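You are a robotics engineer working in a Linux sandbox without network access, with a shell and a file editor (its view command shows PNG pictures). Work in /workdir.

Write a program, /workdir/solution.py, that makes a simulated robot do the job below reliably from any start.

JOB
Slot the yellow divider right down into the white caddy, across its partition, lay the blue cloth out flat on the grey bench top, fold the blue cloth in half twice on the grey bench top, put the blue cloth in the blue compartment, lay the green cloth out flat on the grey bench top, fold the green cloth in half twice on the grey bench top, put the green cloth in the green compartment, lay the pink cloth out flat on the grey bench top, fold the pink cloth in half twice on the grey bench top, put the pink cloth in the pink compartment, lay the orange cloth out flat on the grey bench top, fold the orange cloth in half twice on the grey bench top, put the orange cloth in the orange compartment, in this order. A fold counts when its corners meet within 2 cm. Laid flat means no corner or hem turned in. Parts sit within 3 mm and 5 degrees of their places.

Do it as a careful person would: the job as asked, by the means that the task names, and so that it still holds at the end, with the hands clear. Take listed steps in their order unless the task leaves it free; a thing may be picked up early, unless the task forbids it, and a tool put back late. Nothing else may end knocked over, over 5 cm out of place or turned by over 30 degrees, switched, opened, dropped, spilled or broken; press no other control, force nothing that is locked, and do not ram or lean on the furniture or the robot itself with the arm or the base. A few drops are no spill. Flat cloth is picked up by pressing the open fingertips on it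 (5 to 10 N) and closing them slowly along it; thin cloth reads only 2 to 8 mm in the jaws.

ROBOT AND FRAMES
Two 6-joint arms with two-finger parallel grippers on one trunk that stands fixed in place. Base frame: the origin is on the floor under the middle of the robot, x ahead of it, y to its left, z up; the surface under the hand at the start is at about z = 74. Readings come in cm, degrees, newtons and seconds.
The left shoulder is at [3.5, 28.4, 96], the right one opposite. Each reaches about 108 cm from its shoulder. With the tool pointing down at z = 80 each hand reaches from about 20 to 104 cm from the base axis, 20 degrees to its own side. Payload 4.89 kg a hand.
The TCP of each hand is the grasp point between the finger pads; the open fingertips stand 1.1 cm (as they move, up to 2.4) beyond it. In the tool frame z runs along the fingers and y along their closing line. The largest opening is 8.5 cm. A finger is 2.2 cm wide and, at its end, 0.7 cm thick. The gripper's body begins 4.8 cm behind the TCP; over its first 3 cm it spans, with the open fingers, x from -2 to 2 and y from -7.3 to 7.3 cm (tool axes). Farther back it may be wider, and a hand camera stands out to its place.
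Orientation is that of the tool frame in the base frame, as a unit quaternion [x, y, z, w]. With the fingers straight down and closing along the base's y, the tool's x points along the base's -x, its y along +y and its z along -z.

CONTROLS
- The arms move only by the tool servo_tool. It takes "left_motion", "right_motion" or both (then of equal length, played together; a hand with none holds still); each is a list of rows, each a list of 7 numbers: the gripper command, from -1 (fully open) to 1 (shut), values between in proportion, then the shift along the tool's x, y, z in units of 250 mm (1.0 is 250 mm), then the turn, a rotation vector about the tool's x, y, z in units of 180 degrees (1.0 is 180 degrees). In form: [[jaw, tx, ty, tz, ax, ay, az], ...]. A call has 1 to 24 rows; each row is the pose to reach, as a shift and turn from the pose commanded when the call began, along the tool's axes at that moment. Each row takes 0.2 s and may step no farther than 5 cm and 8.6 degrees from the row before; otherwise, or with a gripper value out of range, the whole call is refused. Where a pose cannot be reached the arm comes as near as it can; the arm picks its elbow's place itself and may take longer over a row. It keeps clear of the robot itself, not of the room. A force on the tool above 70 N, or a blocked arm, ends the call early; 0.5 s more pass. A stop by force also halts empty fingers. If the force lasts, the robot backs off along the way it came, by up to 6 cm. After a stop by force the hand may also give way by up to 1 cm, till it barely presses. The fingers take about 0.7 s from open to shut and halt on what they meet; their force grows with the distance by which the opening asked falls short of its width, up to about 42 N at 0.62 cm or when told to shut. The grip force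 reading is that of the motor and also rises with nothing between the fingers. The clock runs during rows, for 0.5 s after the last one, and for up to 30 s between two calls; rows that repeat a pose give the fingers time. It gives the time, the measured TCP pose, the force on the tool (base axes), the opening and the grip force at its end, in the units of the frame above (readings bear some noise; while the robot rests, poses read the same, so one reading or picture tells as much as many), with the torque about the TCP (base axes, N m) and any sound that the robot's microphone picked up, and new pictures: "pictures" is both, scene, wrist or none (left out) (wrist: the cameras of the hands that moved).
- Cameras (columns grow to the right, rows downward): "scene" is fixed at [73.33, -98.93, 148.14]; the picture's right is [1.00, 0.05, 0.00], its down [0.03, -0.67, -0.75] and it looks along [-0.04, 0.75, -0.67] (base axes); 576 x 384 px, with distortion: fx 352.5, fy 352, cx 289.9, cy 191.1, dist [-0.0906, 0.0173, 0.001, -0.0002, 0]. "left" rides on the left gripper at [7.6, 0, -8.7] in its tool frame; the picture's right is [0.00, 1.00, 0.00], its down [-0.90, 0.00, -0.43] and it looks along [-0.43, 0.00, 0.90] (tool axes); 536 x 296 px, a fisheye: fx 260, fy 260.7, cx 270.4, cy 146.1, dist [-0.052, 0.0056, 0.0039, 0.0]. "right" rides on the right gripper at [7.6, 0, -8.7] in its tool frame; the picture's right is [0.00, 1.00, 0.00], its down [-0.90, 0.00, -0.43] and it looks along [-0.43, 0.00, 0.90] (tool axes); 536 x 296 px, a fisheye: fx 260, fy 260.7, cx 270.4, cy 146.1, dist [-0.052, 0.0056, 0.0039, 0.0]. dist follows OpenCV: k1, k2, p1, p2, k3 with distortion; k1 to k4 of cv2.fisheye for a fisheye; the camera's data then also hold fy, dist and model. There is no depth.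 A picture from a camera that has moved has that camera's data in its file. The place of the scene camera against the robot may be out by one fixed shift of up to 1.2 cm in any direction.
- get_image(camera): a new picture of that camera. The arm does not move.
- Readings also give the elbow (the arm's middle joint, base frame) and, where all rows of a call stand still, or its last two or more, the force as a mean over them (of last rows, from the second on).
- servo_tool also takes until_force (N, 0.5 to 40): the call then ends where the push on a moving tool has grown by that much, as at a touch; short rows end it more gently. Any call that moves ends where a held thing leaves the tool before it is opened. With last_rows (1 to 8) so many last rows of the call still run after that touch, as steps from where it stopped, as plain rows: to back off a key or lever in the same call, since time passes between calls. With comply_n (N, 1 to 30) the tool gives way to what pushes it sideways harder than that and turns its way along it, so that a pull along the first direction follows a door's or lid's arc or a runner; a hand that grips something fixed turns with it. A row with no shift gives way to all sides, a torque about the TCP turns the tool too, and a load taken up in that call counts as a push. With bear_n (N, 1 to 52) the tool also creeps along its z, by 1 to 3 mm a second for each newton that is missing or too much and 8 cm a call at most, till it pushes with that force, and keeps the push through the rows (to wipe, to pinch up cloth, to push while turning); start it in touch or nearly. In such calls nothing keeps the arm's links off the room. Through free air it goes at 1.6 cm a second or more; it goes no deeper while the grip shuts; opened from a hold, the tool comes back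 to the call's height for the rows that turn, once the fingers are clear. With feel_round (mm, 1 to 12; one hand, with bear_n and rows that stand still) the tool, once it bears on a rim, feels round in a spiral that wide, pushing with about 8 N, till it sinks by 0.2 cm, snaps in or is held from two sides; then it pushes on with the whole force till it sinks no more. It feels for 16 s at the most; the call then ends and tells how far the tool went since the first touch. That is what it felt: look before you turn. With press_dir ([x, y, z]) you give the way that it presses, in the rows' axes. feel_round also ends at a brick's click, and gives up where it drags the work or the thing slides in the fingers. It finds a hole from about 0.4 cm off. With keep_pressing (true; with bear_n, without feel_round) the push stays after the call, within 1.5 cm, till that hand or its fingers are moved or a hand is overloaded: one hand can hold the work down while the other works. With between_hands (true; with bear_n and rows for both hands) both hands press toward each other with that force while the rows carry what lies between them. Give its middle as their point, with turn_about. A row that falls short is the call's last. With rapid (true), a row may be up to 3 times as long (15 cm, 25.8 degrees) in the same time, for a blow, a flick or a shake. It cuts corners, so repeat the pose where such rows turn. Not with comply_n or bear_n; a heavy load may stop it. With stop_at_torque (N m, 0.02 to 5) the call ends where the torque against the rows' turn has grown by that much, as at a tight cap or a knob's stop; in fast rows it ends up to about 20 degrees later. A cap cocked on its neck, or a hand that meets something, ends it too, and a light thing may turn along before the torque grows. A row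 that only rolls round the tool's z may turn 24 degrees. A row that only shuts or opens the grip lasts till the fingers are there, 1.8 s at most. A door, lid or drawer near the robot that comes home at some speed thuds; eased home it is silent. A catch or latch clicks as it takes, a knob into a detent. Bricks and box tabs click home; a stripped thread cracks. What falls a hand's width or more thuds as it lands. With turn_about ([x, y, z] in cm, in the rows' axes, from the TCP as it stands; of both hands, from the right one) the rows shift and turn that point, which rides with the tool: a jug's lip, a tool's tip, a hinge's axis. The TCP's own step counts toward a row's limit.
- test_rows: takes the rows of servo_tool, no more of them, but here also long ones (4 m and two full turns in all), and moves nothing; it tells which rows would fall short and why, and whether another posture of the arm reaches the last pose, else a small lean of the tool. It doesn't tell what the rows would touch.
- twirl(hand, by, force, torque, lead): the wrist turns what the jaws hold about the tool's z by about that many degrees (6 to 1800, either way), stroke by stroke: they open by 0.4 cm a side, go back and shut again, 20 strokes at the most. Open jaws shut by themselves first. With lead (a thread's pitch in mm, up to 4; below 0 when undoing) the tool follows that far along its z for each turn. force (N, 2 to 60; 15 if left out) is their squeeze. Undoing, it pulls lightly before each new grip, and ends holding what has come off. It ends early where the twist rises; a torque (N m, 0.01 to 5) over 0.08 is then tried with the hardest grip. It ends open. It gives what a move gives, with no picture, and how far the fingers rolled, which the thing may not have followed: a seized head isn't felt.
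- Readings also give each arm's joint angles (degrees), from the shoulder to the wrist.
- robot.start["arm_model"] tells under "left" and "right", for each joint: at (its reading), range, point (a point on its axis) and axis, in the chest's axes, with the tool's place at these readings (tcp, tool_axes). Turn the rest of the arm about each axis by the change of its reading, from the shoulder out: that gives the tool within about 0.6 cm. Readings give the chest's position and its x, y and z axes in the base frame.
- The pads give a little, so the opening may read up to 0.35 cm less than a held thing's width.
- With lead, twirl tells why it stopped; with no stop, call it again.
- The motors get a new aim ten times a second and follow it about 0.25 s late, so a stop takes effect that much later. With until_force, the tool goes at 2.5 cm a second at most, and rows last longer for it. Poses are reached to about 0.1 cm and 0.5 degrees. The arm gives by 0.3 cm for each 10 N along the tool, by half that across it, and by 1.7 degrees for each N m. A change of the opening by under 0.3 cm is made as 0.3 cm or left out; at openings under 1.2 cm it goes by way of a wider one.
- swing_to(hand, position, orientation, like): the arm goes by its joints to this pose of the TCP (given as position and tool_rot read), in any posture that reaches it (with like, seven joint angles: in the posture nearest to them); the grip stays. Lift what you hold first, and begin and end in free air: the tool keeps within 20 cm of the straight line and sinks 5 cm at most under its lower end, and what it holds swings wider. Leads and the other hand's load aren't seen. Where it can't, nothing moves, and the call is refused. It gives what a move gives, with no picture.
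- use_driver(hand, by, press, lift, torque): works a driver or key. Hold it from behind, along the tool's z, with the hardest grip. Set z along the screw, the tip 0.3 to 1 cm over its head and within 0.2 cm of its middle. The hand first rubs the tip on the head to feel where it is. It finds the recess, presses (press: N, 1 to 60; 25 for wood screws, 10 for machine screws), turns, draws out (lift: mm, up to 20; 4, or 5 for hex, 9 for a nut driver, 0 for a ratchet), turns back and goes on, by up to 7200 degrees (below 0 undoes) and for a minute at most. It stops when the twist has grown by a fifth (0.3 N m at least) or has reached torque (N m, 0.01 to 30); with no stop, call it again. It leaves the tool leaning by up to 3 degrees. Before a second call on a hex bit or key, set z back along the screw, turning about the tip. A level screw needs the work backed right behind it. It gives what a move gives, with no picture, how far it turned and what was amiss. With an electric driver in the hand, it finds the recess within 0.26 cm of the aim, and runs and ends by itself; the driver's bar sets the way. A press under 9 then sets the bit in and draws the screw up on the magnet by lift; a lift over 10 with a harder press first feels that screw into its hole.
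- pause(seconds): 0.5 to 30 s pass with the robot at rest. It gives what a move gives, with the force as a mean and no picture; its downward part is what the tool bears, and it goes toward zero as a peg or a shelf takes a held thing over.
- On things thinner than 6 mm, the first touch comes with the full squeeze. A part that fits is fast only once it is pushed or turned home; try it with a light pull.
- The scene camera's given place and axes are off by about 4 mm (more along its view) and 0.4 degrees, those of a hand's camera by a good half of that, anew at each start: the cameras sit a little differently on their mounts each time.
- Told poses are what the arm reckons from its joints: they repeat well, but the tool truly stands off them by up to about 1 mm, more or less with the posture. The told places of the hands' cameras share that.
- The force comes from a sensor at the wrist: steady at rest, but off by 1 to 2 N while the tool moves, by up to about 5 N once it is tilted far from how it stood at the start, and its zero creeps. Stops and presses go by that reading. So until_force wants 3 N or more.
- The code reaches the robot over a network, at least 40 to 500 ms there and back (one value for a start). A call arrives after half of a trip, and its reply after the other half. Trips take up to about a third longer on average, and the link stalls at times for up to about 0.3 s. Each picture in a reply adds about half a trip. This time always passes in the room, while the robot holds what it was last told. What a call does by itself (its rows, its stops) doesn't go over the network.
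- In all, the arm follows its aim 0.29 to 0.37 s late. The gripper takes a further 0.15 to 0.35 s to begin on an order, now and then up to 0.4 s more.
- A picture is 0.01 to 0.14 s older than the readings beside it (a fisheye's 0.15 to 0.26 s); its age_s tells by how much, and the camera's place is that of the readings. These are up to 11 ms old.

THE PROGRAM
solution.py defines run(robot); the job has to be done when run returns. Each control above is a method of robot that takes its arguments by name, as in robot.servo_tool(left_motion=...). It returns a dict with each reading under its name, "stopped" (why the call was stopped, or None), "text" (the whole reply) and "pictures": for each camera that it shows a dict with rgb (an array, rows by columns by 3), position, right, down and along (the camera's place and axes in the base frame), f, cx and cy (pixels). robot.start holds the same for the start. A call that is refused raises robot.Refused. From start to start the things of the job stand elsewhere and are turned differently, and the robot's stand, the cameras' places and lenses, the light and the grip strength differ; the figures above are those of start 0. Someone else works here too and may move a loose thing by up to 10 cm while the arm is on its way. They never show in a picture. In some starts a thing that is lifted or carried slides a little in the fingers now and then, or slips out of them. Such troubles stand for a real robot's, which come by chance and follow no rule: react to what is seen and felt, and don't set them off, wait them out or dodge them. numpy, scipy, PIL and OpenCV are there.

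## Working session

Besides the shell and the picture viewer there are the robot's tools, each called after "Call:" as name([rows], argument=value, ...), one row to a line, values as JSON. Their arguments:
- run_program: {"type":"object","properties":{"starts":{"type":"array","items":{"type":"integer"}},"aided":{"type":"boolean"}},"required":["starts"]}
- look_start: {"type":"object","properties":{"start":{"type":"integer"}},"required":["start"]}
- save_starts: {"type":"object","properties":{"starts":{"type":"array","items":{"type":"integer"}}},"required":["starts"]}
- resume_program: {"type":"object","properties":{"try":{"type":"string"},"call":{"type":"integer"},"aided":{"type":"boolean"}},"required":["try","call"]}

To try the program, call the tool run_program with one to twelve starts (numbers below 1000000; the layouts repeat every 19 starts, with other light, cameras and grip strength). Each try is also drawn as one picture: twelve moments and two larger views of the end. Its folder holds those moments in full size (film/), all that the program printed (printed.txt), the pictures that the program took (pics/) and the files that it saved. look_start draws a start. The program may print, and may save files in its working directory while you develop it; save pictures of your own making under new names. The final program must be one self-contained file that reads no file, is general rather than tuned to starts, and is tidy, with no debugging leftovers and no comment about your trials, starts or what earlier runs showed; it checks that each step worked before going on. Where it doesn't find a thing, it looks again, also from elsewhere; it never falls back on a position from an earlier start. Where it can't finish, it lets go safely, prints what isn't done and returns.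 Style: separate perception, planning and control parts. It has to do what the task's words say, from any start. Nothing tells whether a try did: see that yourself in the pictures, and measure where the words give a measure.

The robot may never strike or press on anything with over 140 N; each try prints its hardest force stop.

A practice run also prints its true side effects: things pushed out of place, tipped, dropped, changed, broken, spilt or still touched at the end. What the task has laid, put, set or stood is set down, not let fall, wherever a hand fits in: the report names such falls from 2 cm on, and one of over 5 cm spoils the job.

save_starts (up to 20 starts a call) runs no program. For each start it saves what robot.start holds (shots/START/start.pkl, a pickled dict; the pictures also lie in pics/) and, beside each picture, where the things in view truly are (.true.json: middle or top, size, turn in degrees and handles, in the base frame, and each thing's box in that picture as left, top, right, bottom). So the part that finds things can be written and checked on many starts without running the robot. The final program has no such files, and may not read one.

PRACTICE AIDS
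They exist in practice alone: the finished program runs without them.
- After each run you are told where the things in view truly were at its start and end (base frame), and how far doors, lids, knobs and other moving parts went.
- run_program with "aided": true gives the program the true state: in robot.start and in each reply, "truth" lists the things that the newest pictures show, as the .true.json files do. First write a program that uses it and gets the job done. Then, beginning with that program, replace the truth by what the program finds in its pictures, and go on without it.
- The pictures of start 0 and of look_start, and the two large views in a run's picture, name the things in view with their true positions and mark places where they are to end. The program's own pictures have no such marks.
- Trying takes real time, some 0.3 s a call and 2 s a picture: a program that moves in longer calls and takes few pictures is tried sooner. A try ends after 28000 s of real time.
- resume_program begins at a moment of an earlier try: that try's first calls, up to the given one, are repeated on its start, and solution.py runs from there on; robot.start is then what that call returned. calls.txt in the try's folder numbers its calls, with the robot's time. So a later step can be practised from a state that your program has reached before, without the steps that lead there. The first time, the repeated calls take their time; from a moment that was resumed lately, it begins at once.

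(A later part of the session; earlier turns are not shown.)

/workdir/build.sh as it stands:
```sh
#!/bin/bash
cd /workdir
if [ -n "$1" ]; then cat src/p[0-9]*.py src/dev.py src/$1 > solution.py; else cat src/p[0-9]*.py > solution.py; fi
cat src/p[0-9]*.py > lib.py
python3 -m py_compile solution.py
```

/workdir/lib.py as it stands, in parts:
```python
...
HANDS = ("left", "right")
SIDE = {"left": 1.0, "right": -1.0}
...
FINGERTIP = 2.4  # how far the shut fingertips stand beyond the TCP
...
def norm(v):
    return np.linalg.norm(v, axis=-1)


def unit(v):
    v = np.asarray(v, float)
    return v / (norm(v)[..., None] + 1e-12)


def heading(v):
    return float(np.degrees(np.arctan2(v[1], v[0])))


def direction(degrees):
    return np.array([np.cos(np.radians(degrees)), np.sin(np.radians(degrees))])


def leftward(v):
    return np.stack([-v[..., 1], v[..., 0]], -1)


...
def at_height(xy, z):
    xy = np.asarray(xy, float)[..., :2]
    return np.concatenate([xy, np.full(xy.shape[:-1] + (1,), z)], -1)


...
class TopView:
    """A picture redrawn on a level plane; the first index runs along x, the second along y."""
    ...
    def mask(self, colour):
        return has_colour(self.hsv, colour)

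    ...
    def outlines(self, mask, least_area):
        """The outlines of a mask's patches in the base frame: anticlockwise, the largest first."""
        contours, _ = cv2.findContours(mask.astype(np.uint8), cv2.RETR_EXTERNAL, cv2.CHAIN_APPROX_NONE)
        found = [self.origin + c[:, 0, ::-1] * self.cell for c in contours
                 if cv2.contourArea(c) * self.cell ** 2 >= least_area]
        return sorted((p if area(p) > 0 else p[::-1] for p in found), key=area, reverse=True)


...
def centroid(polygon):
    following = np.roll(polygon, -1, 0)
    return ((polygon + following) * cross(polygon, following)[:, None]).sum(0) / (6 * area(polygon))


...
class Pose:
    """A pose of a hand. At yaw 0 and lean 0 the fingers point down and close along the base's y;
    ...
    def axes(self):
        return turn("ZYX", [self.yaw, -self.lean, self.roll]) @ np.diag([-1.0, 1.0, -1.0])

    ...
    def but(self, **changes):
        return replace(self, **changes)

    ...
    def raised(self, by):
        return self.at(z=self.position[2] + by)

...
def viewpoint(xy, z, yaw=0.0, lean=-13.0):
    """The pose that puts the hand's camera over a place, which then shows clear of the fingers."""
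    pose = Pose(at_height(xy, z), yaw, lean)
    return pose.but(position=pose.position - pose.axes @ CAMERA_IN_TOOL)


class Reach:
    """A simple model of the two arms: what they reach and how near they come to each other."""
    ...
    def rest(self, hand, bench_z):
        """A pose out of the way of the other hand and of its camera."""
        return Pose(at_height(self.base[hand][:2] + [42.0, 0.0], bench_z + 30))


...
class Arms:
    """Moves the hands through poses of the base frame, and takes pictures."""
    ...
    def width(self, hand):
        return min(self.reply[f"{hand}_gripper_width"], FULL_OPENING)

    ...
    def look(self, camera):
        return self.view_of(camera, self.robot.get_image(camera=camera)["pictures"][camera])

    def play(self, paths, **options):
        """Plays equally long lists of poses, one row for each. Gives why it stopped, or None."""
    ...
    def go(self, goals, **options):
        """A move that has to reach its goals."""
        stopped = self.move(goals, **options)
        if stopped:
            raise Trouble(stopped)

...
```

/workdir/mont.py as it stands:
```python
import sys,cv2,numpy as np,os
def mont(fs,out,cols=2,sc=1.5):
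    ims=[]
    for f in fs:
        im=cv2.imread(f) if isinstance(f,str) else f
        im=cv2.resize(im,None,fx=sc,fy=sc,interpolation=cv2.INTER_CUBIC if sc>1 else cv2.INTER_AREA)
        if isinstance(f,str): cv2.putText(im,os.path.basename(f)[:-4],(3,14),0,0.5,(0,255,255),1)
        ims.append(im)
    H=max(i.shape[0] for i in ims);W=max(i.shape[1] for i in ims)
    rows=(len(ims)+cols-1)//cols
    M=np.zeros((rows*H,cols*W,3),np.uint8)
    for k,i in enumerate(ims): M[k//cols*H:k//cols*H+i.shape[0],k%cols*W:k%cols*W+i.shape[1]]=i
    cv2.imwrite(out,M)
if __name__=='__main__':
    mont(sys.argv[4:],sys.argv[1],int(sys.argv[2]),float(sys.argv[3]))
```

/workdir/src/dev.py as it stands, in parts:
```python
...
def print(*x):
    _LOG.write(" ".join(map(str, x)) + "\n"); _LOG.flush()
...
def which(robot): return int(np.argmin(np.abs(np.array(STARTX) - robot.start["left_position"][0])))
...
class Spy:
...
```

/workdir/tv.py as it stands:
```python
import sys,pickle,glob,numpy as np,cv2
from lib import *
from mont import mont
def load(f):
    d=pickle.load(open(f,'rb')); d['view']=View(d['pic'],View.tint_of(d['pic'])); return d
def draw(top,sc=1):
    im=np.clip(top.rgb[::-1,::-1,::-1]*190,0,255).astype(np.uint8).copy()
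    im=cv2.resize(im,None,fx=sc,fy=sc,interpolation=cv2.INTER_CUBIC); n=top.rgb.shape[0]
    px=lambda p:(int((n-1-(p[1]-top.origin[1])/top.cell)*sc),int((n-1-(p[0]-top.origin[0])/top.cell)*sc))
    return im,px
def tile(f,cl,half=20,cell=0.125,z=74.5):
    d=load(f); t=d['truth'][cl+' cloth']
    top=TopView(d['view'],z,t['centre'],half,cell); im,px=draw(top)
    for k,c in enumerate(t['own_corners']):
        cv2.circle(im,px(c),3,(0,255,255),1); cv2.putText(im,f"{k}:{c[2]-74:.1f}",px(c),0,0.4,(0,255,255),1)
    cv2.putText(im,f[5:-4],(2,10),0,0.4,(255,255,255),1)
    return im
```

View /workdir/v/a.png

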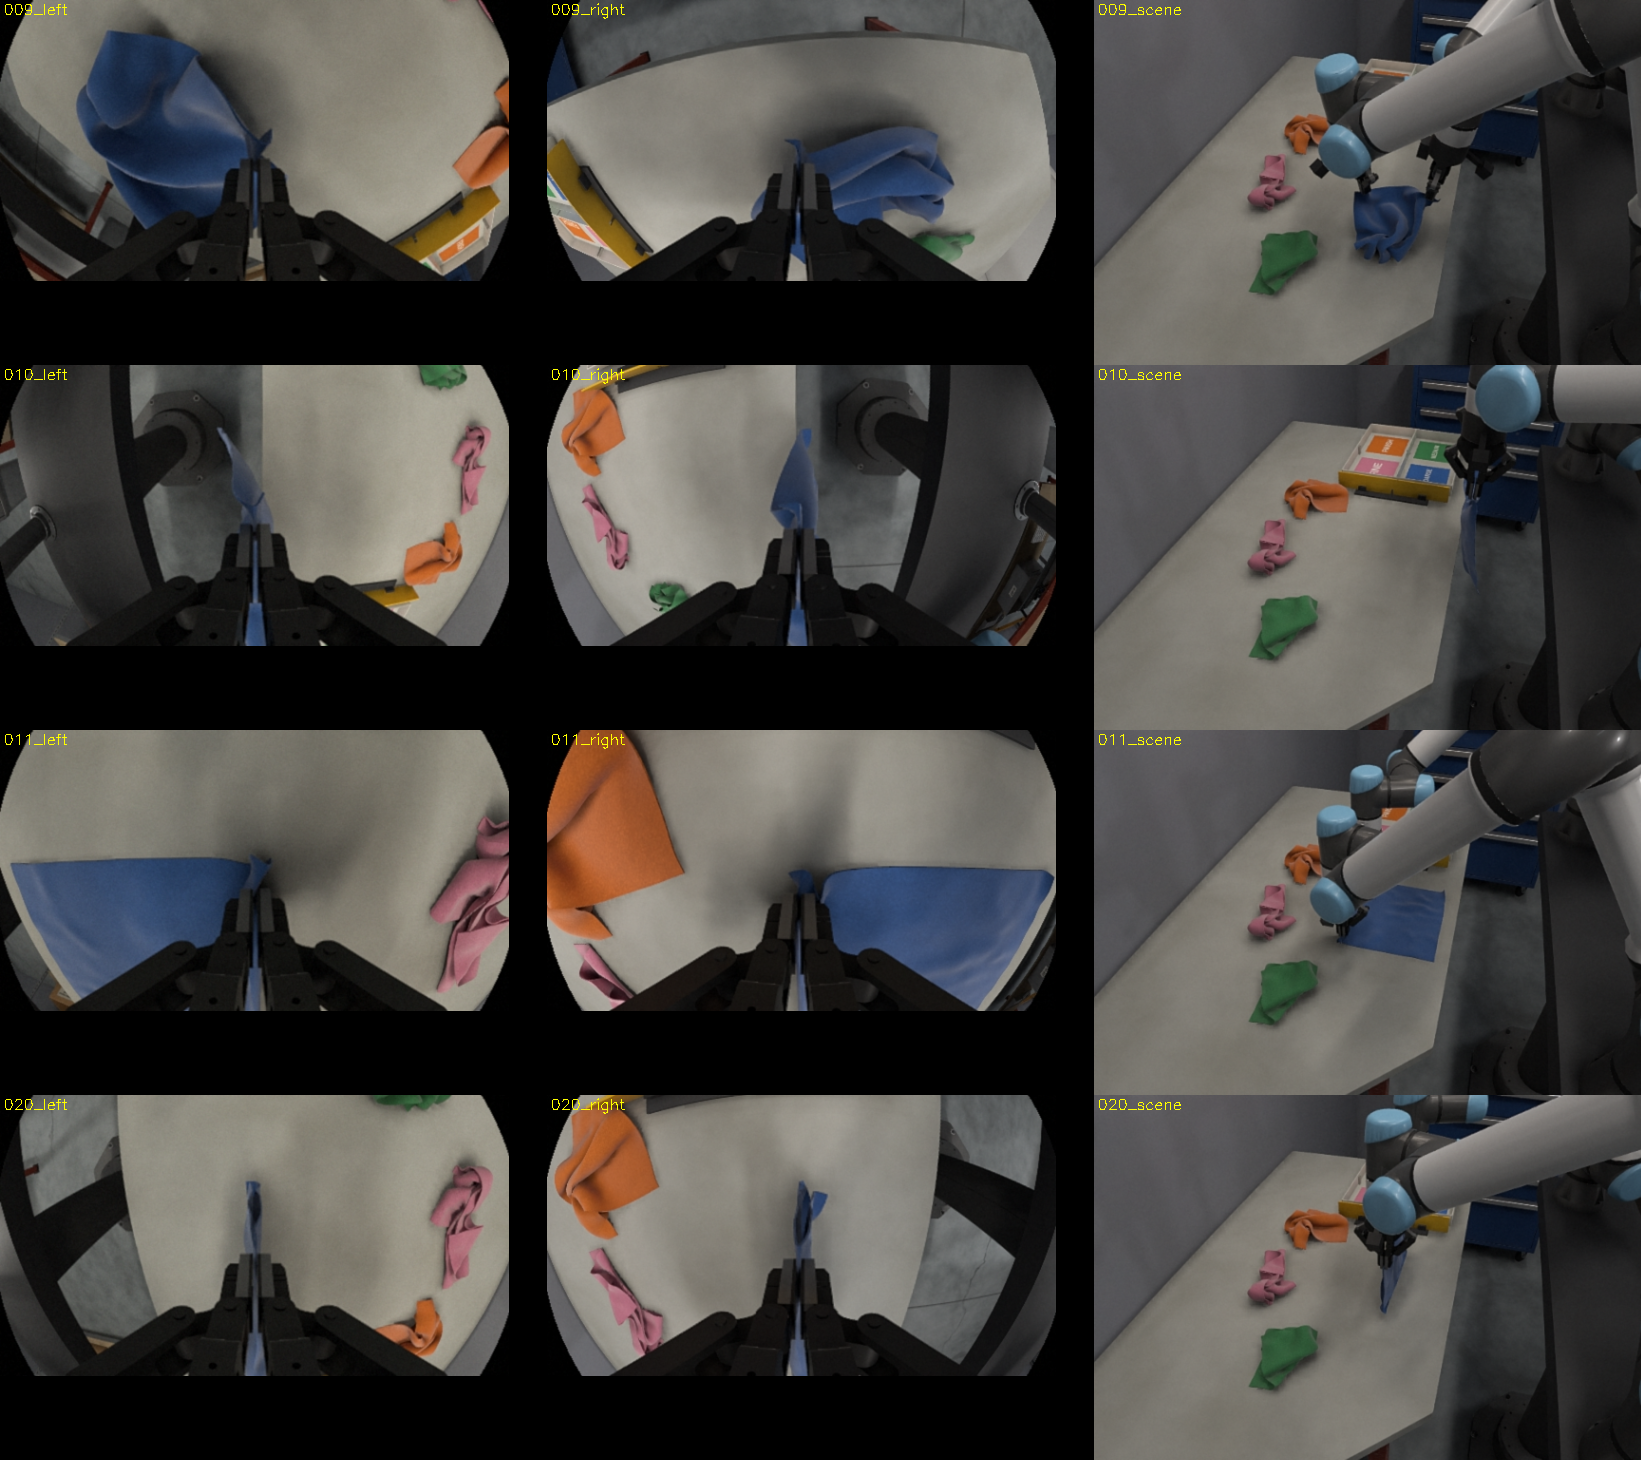

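```bash
cd /workdir && for s in 0 2 5; do grep -E "\] (press|shut|down|open)" runs/005_start$s/log.txt | cut -c1-25 | tr '\n' ' '; echo; done; python3 - <<'EOF'
from tv import *
for s in (0,1,2,4,5,10):
    out=[]
    for k in (2,3,4):
        d=load(f'runs/007_start{s}/v{k:04d}.pkl'); t=d['truth']['blue cloth']
        top=TopView(d['view'],74.2,t['centre'],16,0.1); o=top.outlines(top.mask('blue'),50)[0]
        c=np.array(t['own_corners'])[:,:2]
        out.append((centroid(o).round(2), d['pic']['age_s']))
    print(s,out, (o[np.argmax(o[:,0])]-c[3]).round(2), (o[np.argmin(o[:,0]+o[:,1])]-c[2]).round(2))
EOF
sed -n 5,8p runs/007_start0/calls.txt | cut -c1-700
```

```text
[6s t=4.3] press  | l: p= [16s t=7.5] shut  | l: p= [30s t=11.0] down  | l: p [39s t=14.8] open  | l: p [50s t=23.3] press  | l:  [57s t=26.7] shut  | l: p [67s t=30.2] down  | l: p [70s t=32.6] open  | l: p 
[6s t=3.8] press  | l: p= [13s t=6.9] shut  | l: p= [18s t=9.5] down  | l: p= [24s t=13.0] open  | l: p [36s t=19.8] press  | l:  [44s t=23.1] shut  | l: p [53s t=25.7] down  | l: p [58s t=27.8] open  | l: p 
[6s t=4.5] press  | l: p= [15s t=7.6] shut  | l: p= [32s t=11.0] down  | l: p [40s t=13.4] open  | l: p [52s t=21.9] press  | l:  [60s t=25.1] shut  | l: p [71s t=28.4] down  | l: p [77s t=31.6] open  | l: p 
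0 [(array([54.79, 18.24]), 0.237), (array([54.79, 18.24]), 0.247), (array([54.79, 18.24]), 0.228)] [-0.3  0. ] [0.2 0.1]
1 [(array([54.56, 23.23]), 0.21), (array([54.6 , 23.29]), 0.217), (array([54.59, 23.29]), 0.203)] [-0.4  0. ] [-0.2  0.1]
2 [(array([49.47, 18.09]), 0.222), (array([49.51, 18.15]), 0.208), (array([49.51, 18.16]), 0.208)] [-0.4  0.1] [-0.1 -0.1]
4 [(array([44.55, 18.08]), 0.187), (array([44.54, 18.07]), 0.188), (array([44.54, 18.07]), 0.183)] [-0.5 -0.1] [-0.1 -0.1]
5 [(array([49.84, 18.29]), 0.232), (array([49.85, 18.31]), 0.227), (array([49.84, 18.31]), 0.238)] [-0.1  0.1] [0.1 0.1]
10 [(array([54.84, 17.99]), 0.191), (array([54.82, 18.01]), 0.181), (array([54.81, 18.  ]), 0.198)] [-0.3 -0.1] [0.2 0. ]
5 8.0 s servo_tool
6 22.2 s servo_tool
7 24.5 s servo_tool
8 28.5 s servo_tool
```

```bash
cd /workdir && for s in 0 1 2 4 5 10; do awk '{printf "%s:%.1f ", $1, $2-p; p=$2}' runs/007_start$s/calls.txt; echo; done; for s in 0 2; do awk '{printf "%s:%.1f ", $1, $2-p; p=$2}' runs/005_start$s/calls.txt; echo; done
```

```text
1:1.5 2:0.3 3:0.6 4:0.6 5:5.0 6:14.2 7:2.3 8:4.0 9:3.3 10:5.2 11:3.4 12:1.5 13:3.4 14:0.3 15:3.9 16:14.6 17:2.4 18:5.0 19:7.4 20:1.7 21:1.4 22:3.4 23:0.4 24:6.7 25:9.8 26:2.5 27:4.8 28:3.0 29:1.6 30:1.4 31:5.7 32:0.3 
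1:1.6 2:0.0 3:0.2 4:0.1 5:4.5 6:8.9 7:1.3 8:3.3 9:4.4 10:2.6 11:1.0 12:3.1 13:0.1 14:3.5 15:13.9 16:2.0 17:4.2 18:2.2 19:1.2 20:1.1 21:4.1 22:0.1 23:3.0 
1:1.7 2:0.1 3:0.1 4:0.1 5:4.5 6:13.7 7:1.9 8:3.2 9:4.4 10:2.5 11:1.1 12:3.1 13:0.1 14:3.3 15:5.5 16:2.2 17:4.1 18:2.0 19:1.3 20:1.1 21:4.1 22:0.0 23:5.7 24:0.9 25:5.9 26:2.0 27:4.0 28:7.4 29:1.1 30:1.1 31:5.5 32:1.5 33:0.0 
1:1.8 2:0.3 3:0.5 4:0.4 5:4.9 6:8.3 7:2.2 8:3.8 9:3.3 10:5.0 11:3.1 12:1.4 13:3.5 14:0.3 15:3.8 16:9.6 17:2.3 18:4.8 19:2.8 20:1.5 21:1.4 22:3.5 23:0.3 24:2.9 
1:1.7 2:0.3 3:0.5 4:0.5 5:5.0 6:5.0 7:1.6 8:3.9 9:5.1 10:3.3 11:1.4 12:3.6 13:0.3 14:4.0 15:4.8 16:2.4 17:5.0 18:2.9 19:1.6 20:1.4 21:4.4 22:0.3 23:6.6 24:9.9 25:2.3 26:4.9 27:2.9 28:1.4 29:1.4 30:6.5 31:2.2 32:0.4 
1:1.5 2:0.2 3:0.2 4:0.3 5:4.7 6:9.3 7:2.0 8:3.3 9:4.6 10:2.8 11:1.2 12:3.1 13:0.2 14:3.4 15:5.0 16:2.3 17:4.1 18:6.8 19:1.3 20:1.2 21:4.1 22:0.2 23:2.8 
1:2.7 2:1.6 3:3.2 4:1.5 5:2.0 6:3.8 7:1.2 8:2.4 9:3.3 10:1.6 11:3.4 12:1.4 13:2.1 14:2.4 15:1.2 16:0.6 17:0.3 18:0.4 
1:2.7 2:1.1 3:3.1 4:1.1 5:1.5 6:3.5 7:0.9 8:1.9 9:2.9 10:1.1 11:3.3 12:1.1 13:1.5 14:2.1 15:0.8 16:0.1 17:0.1 18:0.0 
```

```bash
cd /workdir && for s in 0 2 5; do tail -14 runs/007_start$s/log.txt | grep -E "drape |TRUE|pinch>grip" | cut -c1-170; done; python3 - <<'EOF'
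from tv import *
T=[]
for s in (0,2,5):
    fs=sorted(glob.glob(f'runs/007_start{s}/pics/*_scene.png'))[-2:]
    for f in fs:
        for c in ('left','right'):
            T.append(cv2.imread(f.replace('scene',c))[60:260,150:390])
mont(T,'v/a.png',4,1.5)
EOF
```

```text
  #25 222s t=102.3 drape>pinch>grip | l [65.05, 3.71, 76.74] F[0.35, -1.7, 6.98] w0.2 g41.9 | r [55.43, 3.32, 76.79] F[-0.71, 1.49, 6.53] w0.48 g4.9
  #26 239s t=104.8 drape | l [65.43, 3.72, 90.32] F[-1.6, -0.6, -0.7] w0.16 g41.4 | r [55.12, 3.48, 90.24] F[1.3, 0.9, 0.5] w0.2 g41.4
TRUE blue cloth [[56.4, 4.6, 75.0], [54.0, 1.4, 78.2], [65.1, -2.1, 74.3], [61.0, 7.9, 74.1]] 0.15 89.4
  #27 259s t=109.6 drape | l [65.54, -1.58, 77.62] F[-2.4, -0.7, 0.3] w0.2 g42.1 | r [55.21, -1.73, 77.68] F[1.6, 1.1, 1.1] w0.2 g41.7
TRUE blue cloth [[54.9, 10.8, 74.1], [53.1, 6.4, 74.1], [69.4, 5.3, 74.2], [64.8, 14.0, 74.1]] 0.33 77.9
  #29 271s t=114.2 drape | l [65.63, -3.47, 80.14] F[-0.3, -0.8, -0.2] w1.96 g0.0 | r [55.21, -3.74, 80.12] F[-0.2, 0.7, 0.3] w2.0 g0.1
TRUE blue cloth [[54.8, 10.9, 74.1], [53.1, 6.4, 74.1], [69.4, 5.3, 74.2], [64.6, 14.3, 74.1]] 0.34 77.6
  #25 167s t=72.6 drape>pinch>grip | l [58.39, 3.04, 76.82] F[0.1, 1.06, 6.79] w0.74 g18.3 | r [48.8, 3.06, 76.79] F[0.3, -0.18, 5.24] w0.23 g19.1
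  #26 175s t=74.6 drape | l [58.46, 3.23, 90.34] F[-3.9, 0.4, -0.6] w0.66 g16.2 | r [48.43, 3.02, 90.36] F[4.6, 0.6, 0.3] w0.23 g18.8
TRUE blue cloth [[48.1, 3.4, 76.9], [49.5, -0.3, 77.5], [47.3, 1.2, 75.7], [47.5, 4.1, 75.4]] 0.08 89.4
  #27 188s t=78.6 drape | l [58.63, -2.94, 78.17] F[-5.1, 1.4, 0.1] w0.7 g17.4 | r [48.69, -3.03, 78.23] F[5.1, 0.7, 1.5] w0.23 g18.4
TRUE blue cloth [[48.0, 8.9, 75.4], [47.9, 6.7, 74.1], [47.6, 9.5, 74.4], [48.2, 10.3, 76.1]] 0.25 77.5
  #29 217s t=87.1 drape | l [58.86, -5.0, 80.0] F[1.2, 0.6, 0.2] w1.99 g0.0 | r [48.3, -5.03, 79.94] F[-0.7, 1.0, -0.1] w2.03 g0.1
TRUE blue cloth [[48.0, 8.9, 75.4], [47.9, 6.7, 74.1], [47.6, 9.5, 74.4], [48.2, 10.4, 76.0]] 0.26 77.1
  #24 154s t=75.5 drape>pinch>grip | l [60.39, 3.9, 76.76] F[0.26, -0.27, 6.97] w0.8 g2.3 | r [50.82, 3.12, 76.79] F[0.39, 1.45, 7.03] w0.66 g19.3
  #25 165s t=77.8 drape | l [60.7, 4.1, 90.28] F[-0.4, -1.4, -1.5] w0.28 g19.1 | r [50.48, 3.16, 90.27] F[2.2, 1.4, -0.6] w0.59 g17.7
TRUE blue cloth [[48.3, 4.5, 76.7], [49.5, -0.2, 78.1], [51.7, 2.3, 74.5], [51.0, 4.3, 77.1]] 0.09 89.4
  #26 183s t=82.7 drape | l [61.26, -2.51, 78.21] F[0.2, -2.0, 0.4] w0.28 g18.7 | r [51.25, -3.47, 78.14] F[1.5, 5.8, 2.6] w0.56 g15.9
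TRUE blue cloth [[48.6, 9.2, 74.6], [47.8, 7.0, 74.1], [52.2, 8.7, 74.1], [51.2, 9.1, 74.5]] 0.25 77.5
  #28 192s t=87.0 drape | l [61.49, -4.53, 80.07] F[0.2, -2.3, 0.6] w1.96 g0.0 | r [51.45, -5.47, 80.09] F[0.6, 4.9, 2.2] w1.96 g0.0
TRUE blue cloth [[48.6, 9.3, 74.5], [47.7, 7.1, 74.1], [52.2, 8.7, 74.1], [51.2, 9.1, 74.5]] 0.28 76.5
```

View /workdir/v/a.png

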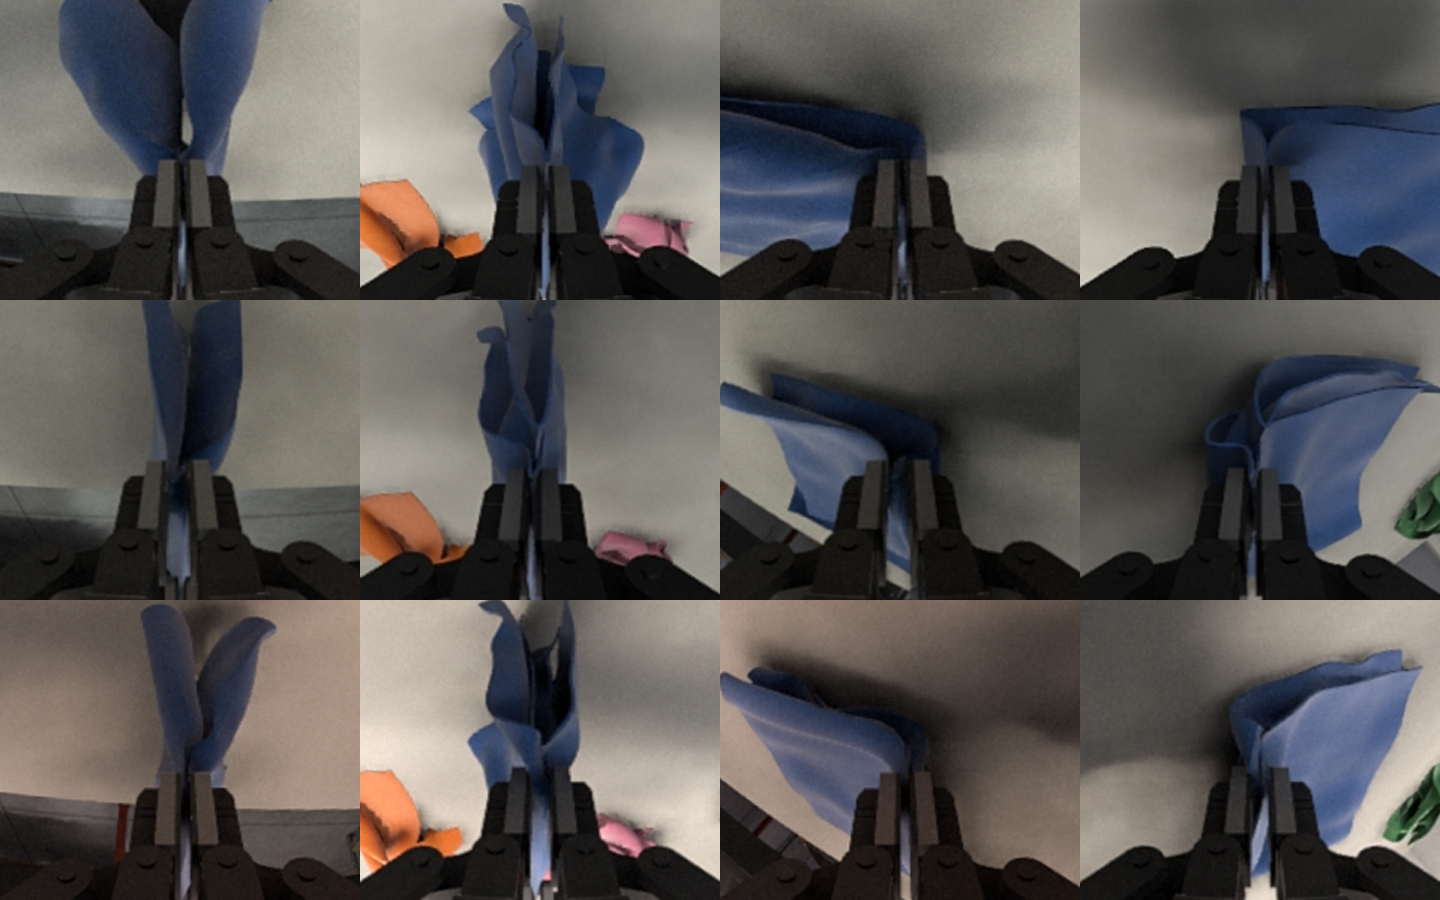

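```bash
cd /workdir
cat > src/ex.py <<'EOF'

Z = 74.0; NAME = "blue cloth"; S = 25.6
def touching(xy, z, yaw, opening, lean=0.0, roll=0.0):
    pose = Pose(at_height(xy, z), yaw, lean, opening, roll)
    lift = 1.1 * abs(pose.axes[2, 0]) + 0.7 * abs(pose.axes[2, 1])
    return pose.but(position=pose.position - FINGERTIP * pose.axes[:, 2] + [0, 0, lift])
def corners(): return np.array(TRUTH[NAME]["own_corners"])[:, :2]
def squeeze(arms, hands, to, rows, shift=None, **kw):
    paths = {}
    for h in hands:
        now = arms.pose(h); sh = np.zeros(2) if shift is None else shift[h]
        ws = list(np.linspace(now.opening, 1.4, rows)) + [0, 0, 0] if to == 0 else list(np.linspace(1.4, to, rows)) + [to]
        lag = [now.opening] + ws[:-1]
        paths[h] = [now.at(now.xy + sh * (l - now.opening) / (to - now.opening)).but(opening=w) for w, l in zip(ws, lag)]
    arms.play(paths, **kw)
def pinch(arms, poses, press=7, rows=5, shift=None):
    arms.go({h: [p.raised(8), p.raised(0.7), p.raised(0.2), p.raised(-0.05)] for h, p in poses.items()})
    squeeze(arms, list(poses), 0.0, rows, shift, bear_n=press)
def survey(arms, reach, xy, hh=36):
    l, r = (arms.pose(h).raised(5) for h in HANDS)
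    arms.go({"left": [l, viewpoint(xy + [0, 3], Z + hh, -90)], "right": [r, r.at(xy + [0, -28], Z + 20).but(roll=0, lean=0)]}, hold=1); arms.look("left")
    c = np.array(TRUTH[NAME]["own_corners"]); print("DIST", [round(float(norm(c[i] - c[j])), 1) for i, j in ((0, 1), (1, 2), (2, 3), (3, 0), (0, 2), (1, 3))], c[:, 2] - Z, TRUTH[NAME]["lies_open"])
def lay(arms, W, d, span, roll, back, air, free):
    def both(s, hh, r=0.0, sp=span): return {h: touching((W[0] + d * (s - 13), W[1] + SIDE[h] * sp / 2), Z + hh, -90 * SIDE[h], 0.0, 0, r * d * SIDE[h]) for h in HANDS}
    path = [{h: arms.pose(h).raised(8) for h in HANDS}, both(-3, free + 3, 0, span - 2), both(-3, free + 2)]
    arms.go({h: [p[h] for p in path] for h in HANDS}, step=4)
    path = [both(3, free - 2.5)]
    if air: path += [both(free - air / 2, air, roll)]
    elif roll: path += [both(free - 1 + back, 2.5, roll), both(free + back, 0.4, roll), both(free, 0.25, 0)]
    else: path += [both(free + back, 2.5), both(free + back / 2, 0.6), both(free, 0.25)]
    arms.go({h: [p[h] for p in path] for h in HANDS}, step=3, pictures="wrist")
    if air: squeeze(arms, HANDS, 3.0 if air > 3 else 2.0, 1)
    else: squeeze(arms, HANDS, 5.0, 6, {h: np.array([2.3 * d, 0]) for h in HANDS}, bear_n=4)
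V = dict(A=(1, 2.1, 40, 0, 0), B=(1, 3.0, 40, 0, 0), C=(1, 2.6, 0, 3, 0), D=(1, 3.2, 40, 1.5, 0), E=(-1, 1.8, -40, 0, 1.2), F=(-1, 1.8, 0, 0, 5), G=(1, 2.1, 40, 0, 5), H=(-1, 0.8, -40, 0, 1.2))
def relay(arms, reach, W, d, v):
    lead, a, roll, back, air = V[v]; c = corners()
    e = c[np.argsort(c[:, 0] * d)[:2]]; e = e[np.argsort(-e[:, 1])]; u = unit(e[1] - e[0]); f = leftward(u) * d
    pinch(arms, {"left": touching(e[0] + 2.2 * u + a * f, Z, heading(u), 3.0), "right": touching(e[1] - 2.2 * u + a * f, Z, heading(-u), 3.0)})
    d = -d * lead
    lay(arms, W, d, norm(e[1] - e[0]) - 4.7, roll, back, air, S - a - 1.5)
    print("VAR", v, end=None) if False else print("VAR", v)
    survey(arms, reach, W)
    return d
def first_lay(arms, reach, W, v):
    c = corners(); lead, a, roll, back, air = V[v]
    spec = {"right": (c[2], -5, 72), "left": (c[3], -135, 135)}
    pinch(arms, {h: touching(p + 2.1 * direction(x) + a * direction(y), Z, x, 3.0, 10) for h, (p, x, y) in spec.items()})
    lay(arms, W, 1, 20.3, roll, back, air, S - a - 1.5); print("VAR first", v); survey(arms, reach, W)
def drape(arms, pts, yaws, lean, d, w, roll, length=12.8, top=13.0, rel=0.6, press=7, thick=0.0):
    hands = list(pts)
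    pinch(arms, {h: touching(pts[h], Z + thick, yaws[h], w, lean) for h in hands}, press)
    def at(s, hh, r=0.0, op=0.0):
        return {h: touching(pts[h] + s * d, Z + hh, yaws[h], op, lean, -r * np.sign(d @ leftward(direction(yaws[h])))) for h in hands}
    free = length - w / 2; t = -length / 2
    path = [at(0, top), at(t - 3, free + 2), at(t + 2, free - 2), at(t + free, 2.5, roll), at(t + free + 0.7, rel + roll / 60, roll)]
    arms.go({h: [p[h] for p in path] for h in hands}, step=2.5)
    squeeze(arms, hands, 2.0, 1)
    arms.go(at(t + free + 2.7, 3.5, roll, 2.0), step=2)
def fold1(arms, reach, W):
    c = corners(); o = np.argsort(-c[:, 1]); a, b = c[o[:2]].mean(0), c[o[2:]].mean(0); u = unit(b - a)
    drape(arms, {"left": a + 2 * u, "right": b - 2 * u}, {"left": heading(u), "right": heading(-u)}, 0, leftward(u), 3, 35)
    print("VAR fold1"); survey(arms, reach, W)
    c = corners(); a, b = c[o[:2]].mean(0), c[o[2:]].mean(0); u = unit(b - a)
    return (a + b) / 2, u, leftward(u)
EOF
cat > src/e7.py <<'EOF'
def run(robot):
    robot = Spy(robot); arms = Arms(robot); reach = Reach(robot.start); s = which(robot)
    vs, mids, edges = {0: ("AEGB", (1, 2), (4, 5)), 1: ("BHCD", (2, 3), (5, 6)), 2: ("CFAB", (3, 7), (6, 4)), 4: ("DEHD", (7, 8), (5, 4)), 5: ("AGFB", (8, 1), (4, 6)), 10: ("BHAD", (1, 2), (6, 5))}[s]
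    W = np.array(TRUTH["grey bench top"]["top"][:2]) + [-11.5, 15.5]
    first_lay(arms, reach, W, vs[0]); d = 1
    for v in vs[1:]: d = relay(arms, reach, W, d, v)
    m, u, f = fold1(arms, reach, W)
    h = "right"; yaw = heading(f); arms.go({"left": reach.rest("left", Z)})
    def test(p, shift, w, tag):
        now = arms.pose(h); arms.go({h: now.raised(3)}, pictures="wrist"); print("PINCH", tag, arms.width(h)); return now
    for k, off in zip(mids, (2.5, 7)):
        w, press, rows = {1: (4, 15, 6), 2: (6.5, 7, 9), 3: (4, 3, 6), 7: (4, 7, 2), 8: (4, 7, 9)}[k]
        p = m + off * f
        pinch(arms, {h: touching(p, Z + 0.15 - 0.012 * w * w, yaw, w)}, press, rows)
        now = test(p, None, w, k); arms.go({h: now}); squeeze(arms, [h], w + 0.5, 6, bear_n=press); arms.go({h: arms.pose(h).raised(6)})
    for k, sg in zip(edges, (1, -1)):
        inward = -sg * u; end = m + sg * u * S / 2; sr = np.sign(inward @ leftward(f))
        inset, shift = {4: (1.3, 0), 5: (0.6, 2), 6: (0.9, -1)}[k]
        pinch(arms, {h: touching(end + inset * inward, Z + 0.0, yaw, 4, 0, 6 * sr)}, 7, 6, {h: shift * inward})
        now = test(end, None, 4, k)
        if sg == 1:
            arms.go({h: now}); squeeze(arms, [h], 4.5, 6, {h: -shift * inward}, bear_n=4); arms.go({h: arms.pose(h).raised(8)}, pictures="wrist")
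    cap = inset + 2
    path = [touching(end + x * inward, Z + hh, yaw, 0, 0, -r * sr) for x, hh, r in ((cap + 3, 6, 0), (S / 2, 12 - cap, 20), (S - cap - 3, 5, 40), (S - cap - 0.3, 1.6, 40))]
    arms.go({h: path}, step=2, pictures="wrist"); squeeze(arms, [h], 2.0, 1, pictures="wrist")
    arms.go({h: touching(end + (S - cap + 3) * inward, Z + 5, yaw, 2.0, 0, -40 * sr)}, pictures="wrist")
    print("VAR fold2"); survey(arms, reach, W, 28)
EOF
cat src/ex.py src/e7.py > src/e.py; ./build.sh e.py
```

```text
(no output)
```

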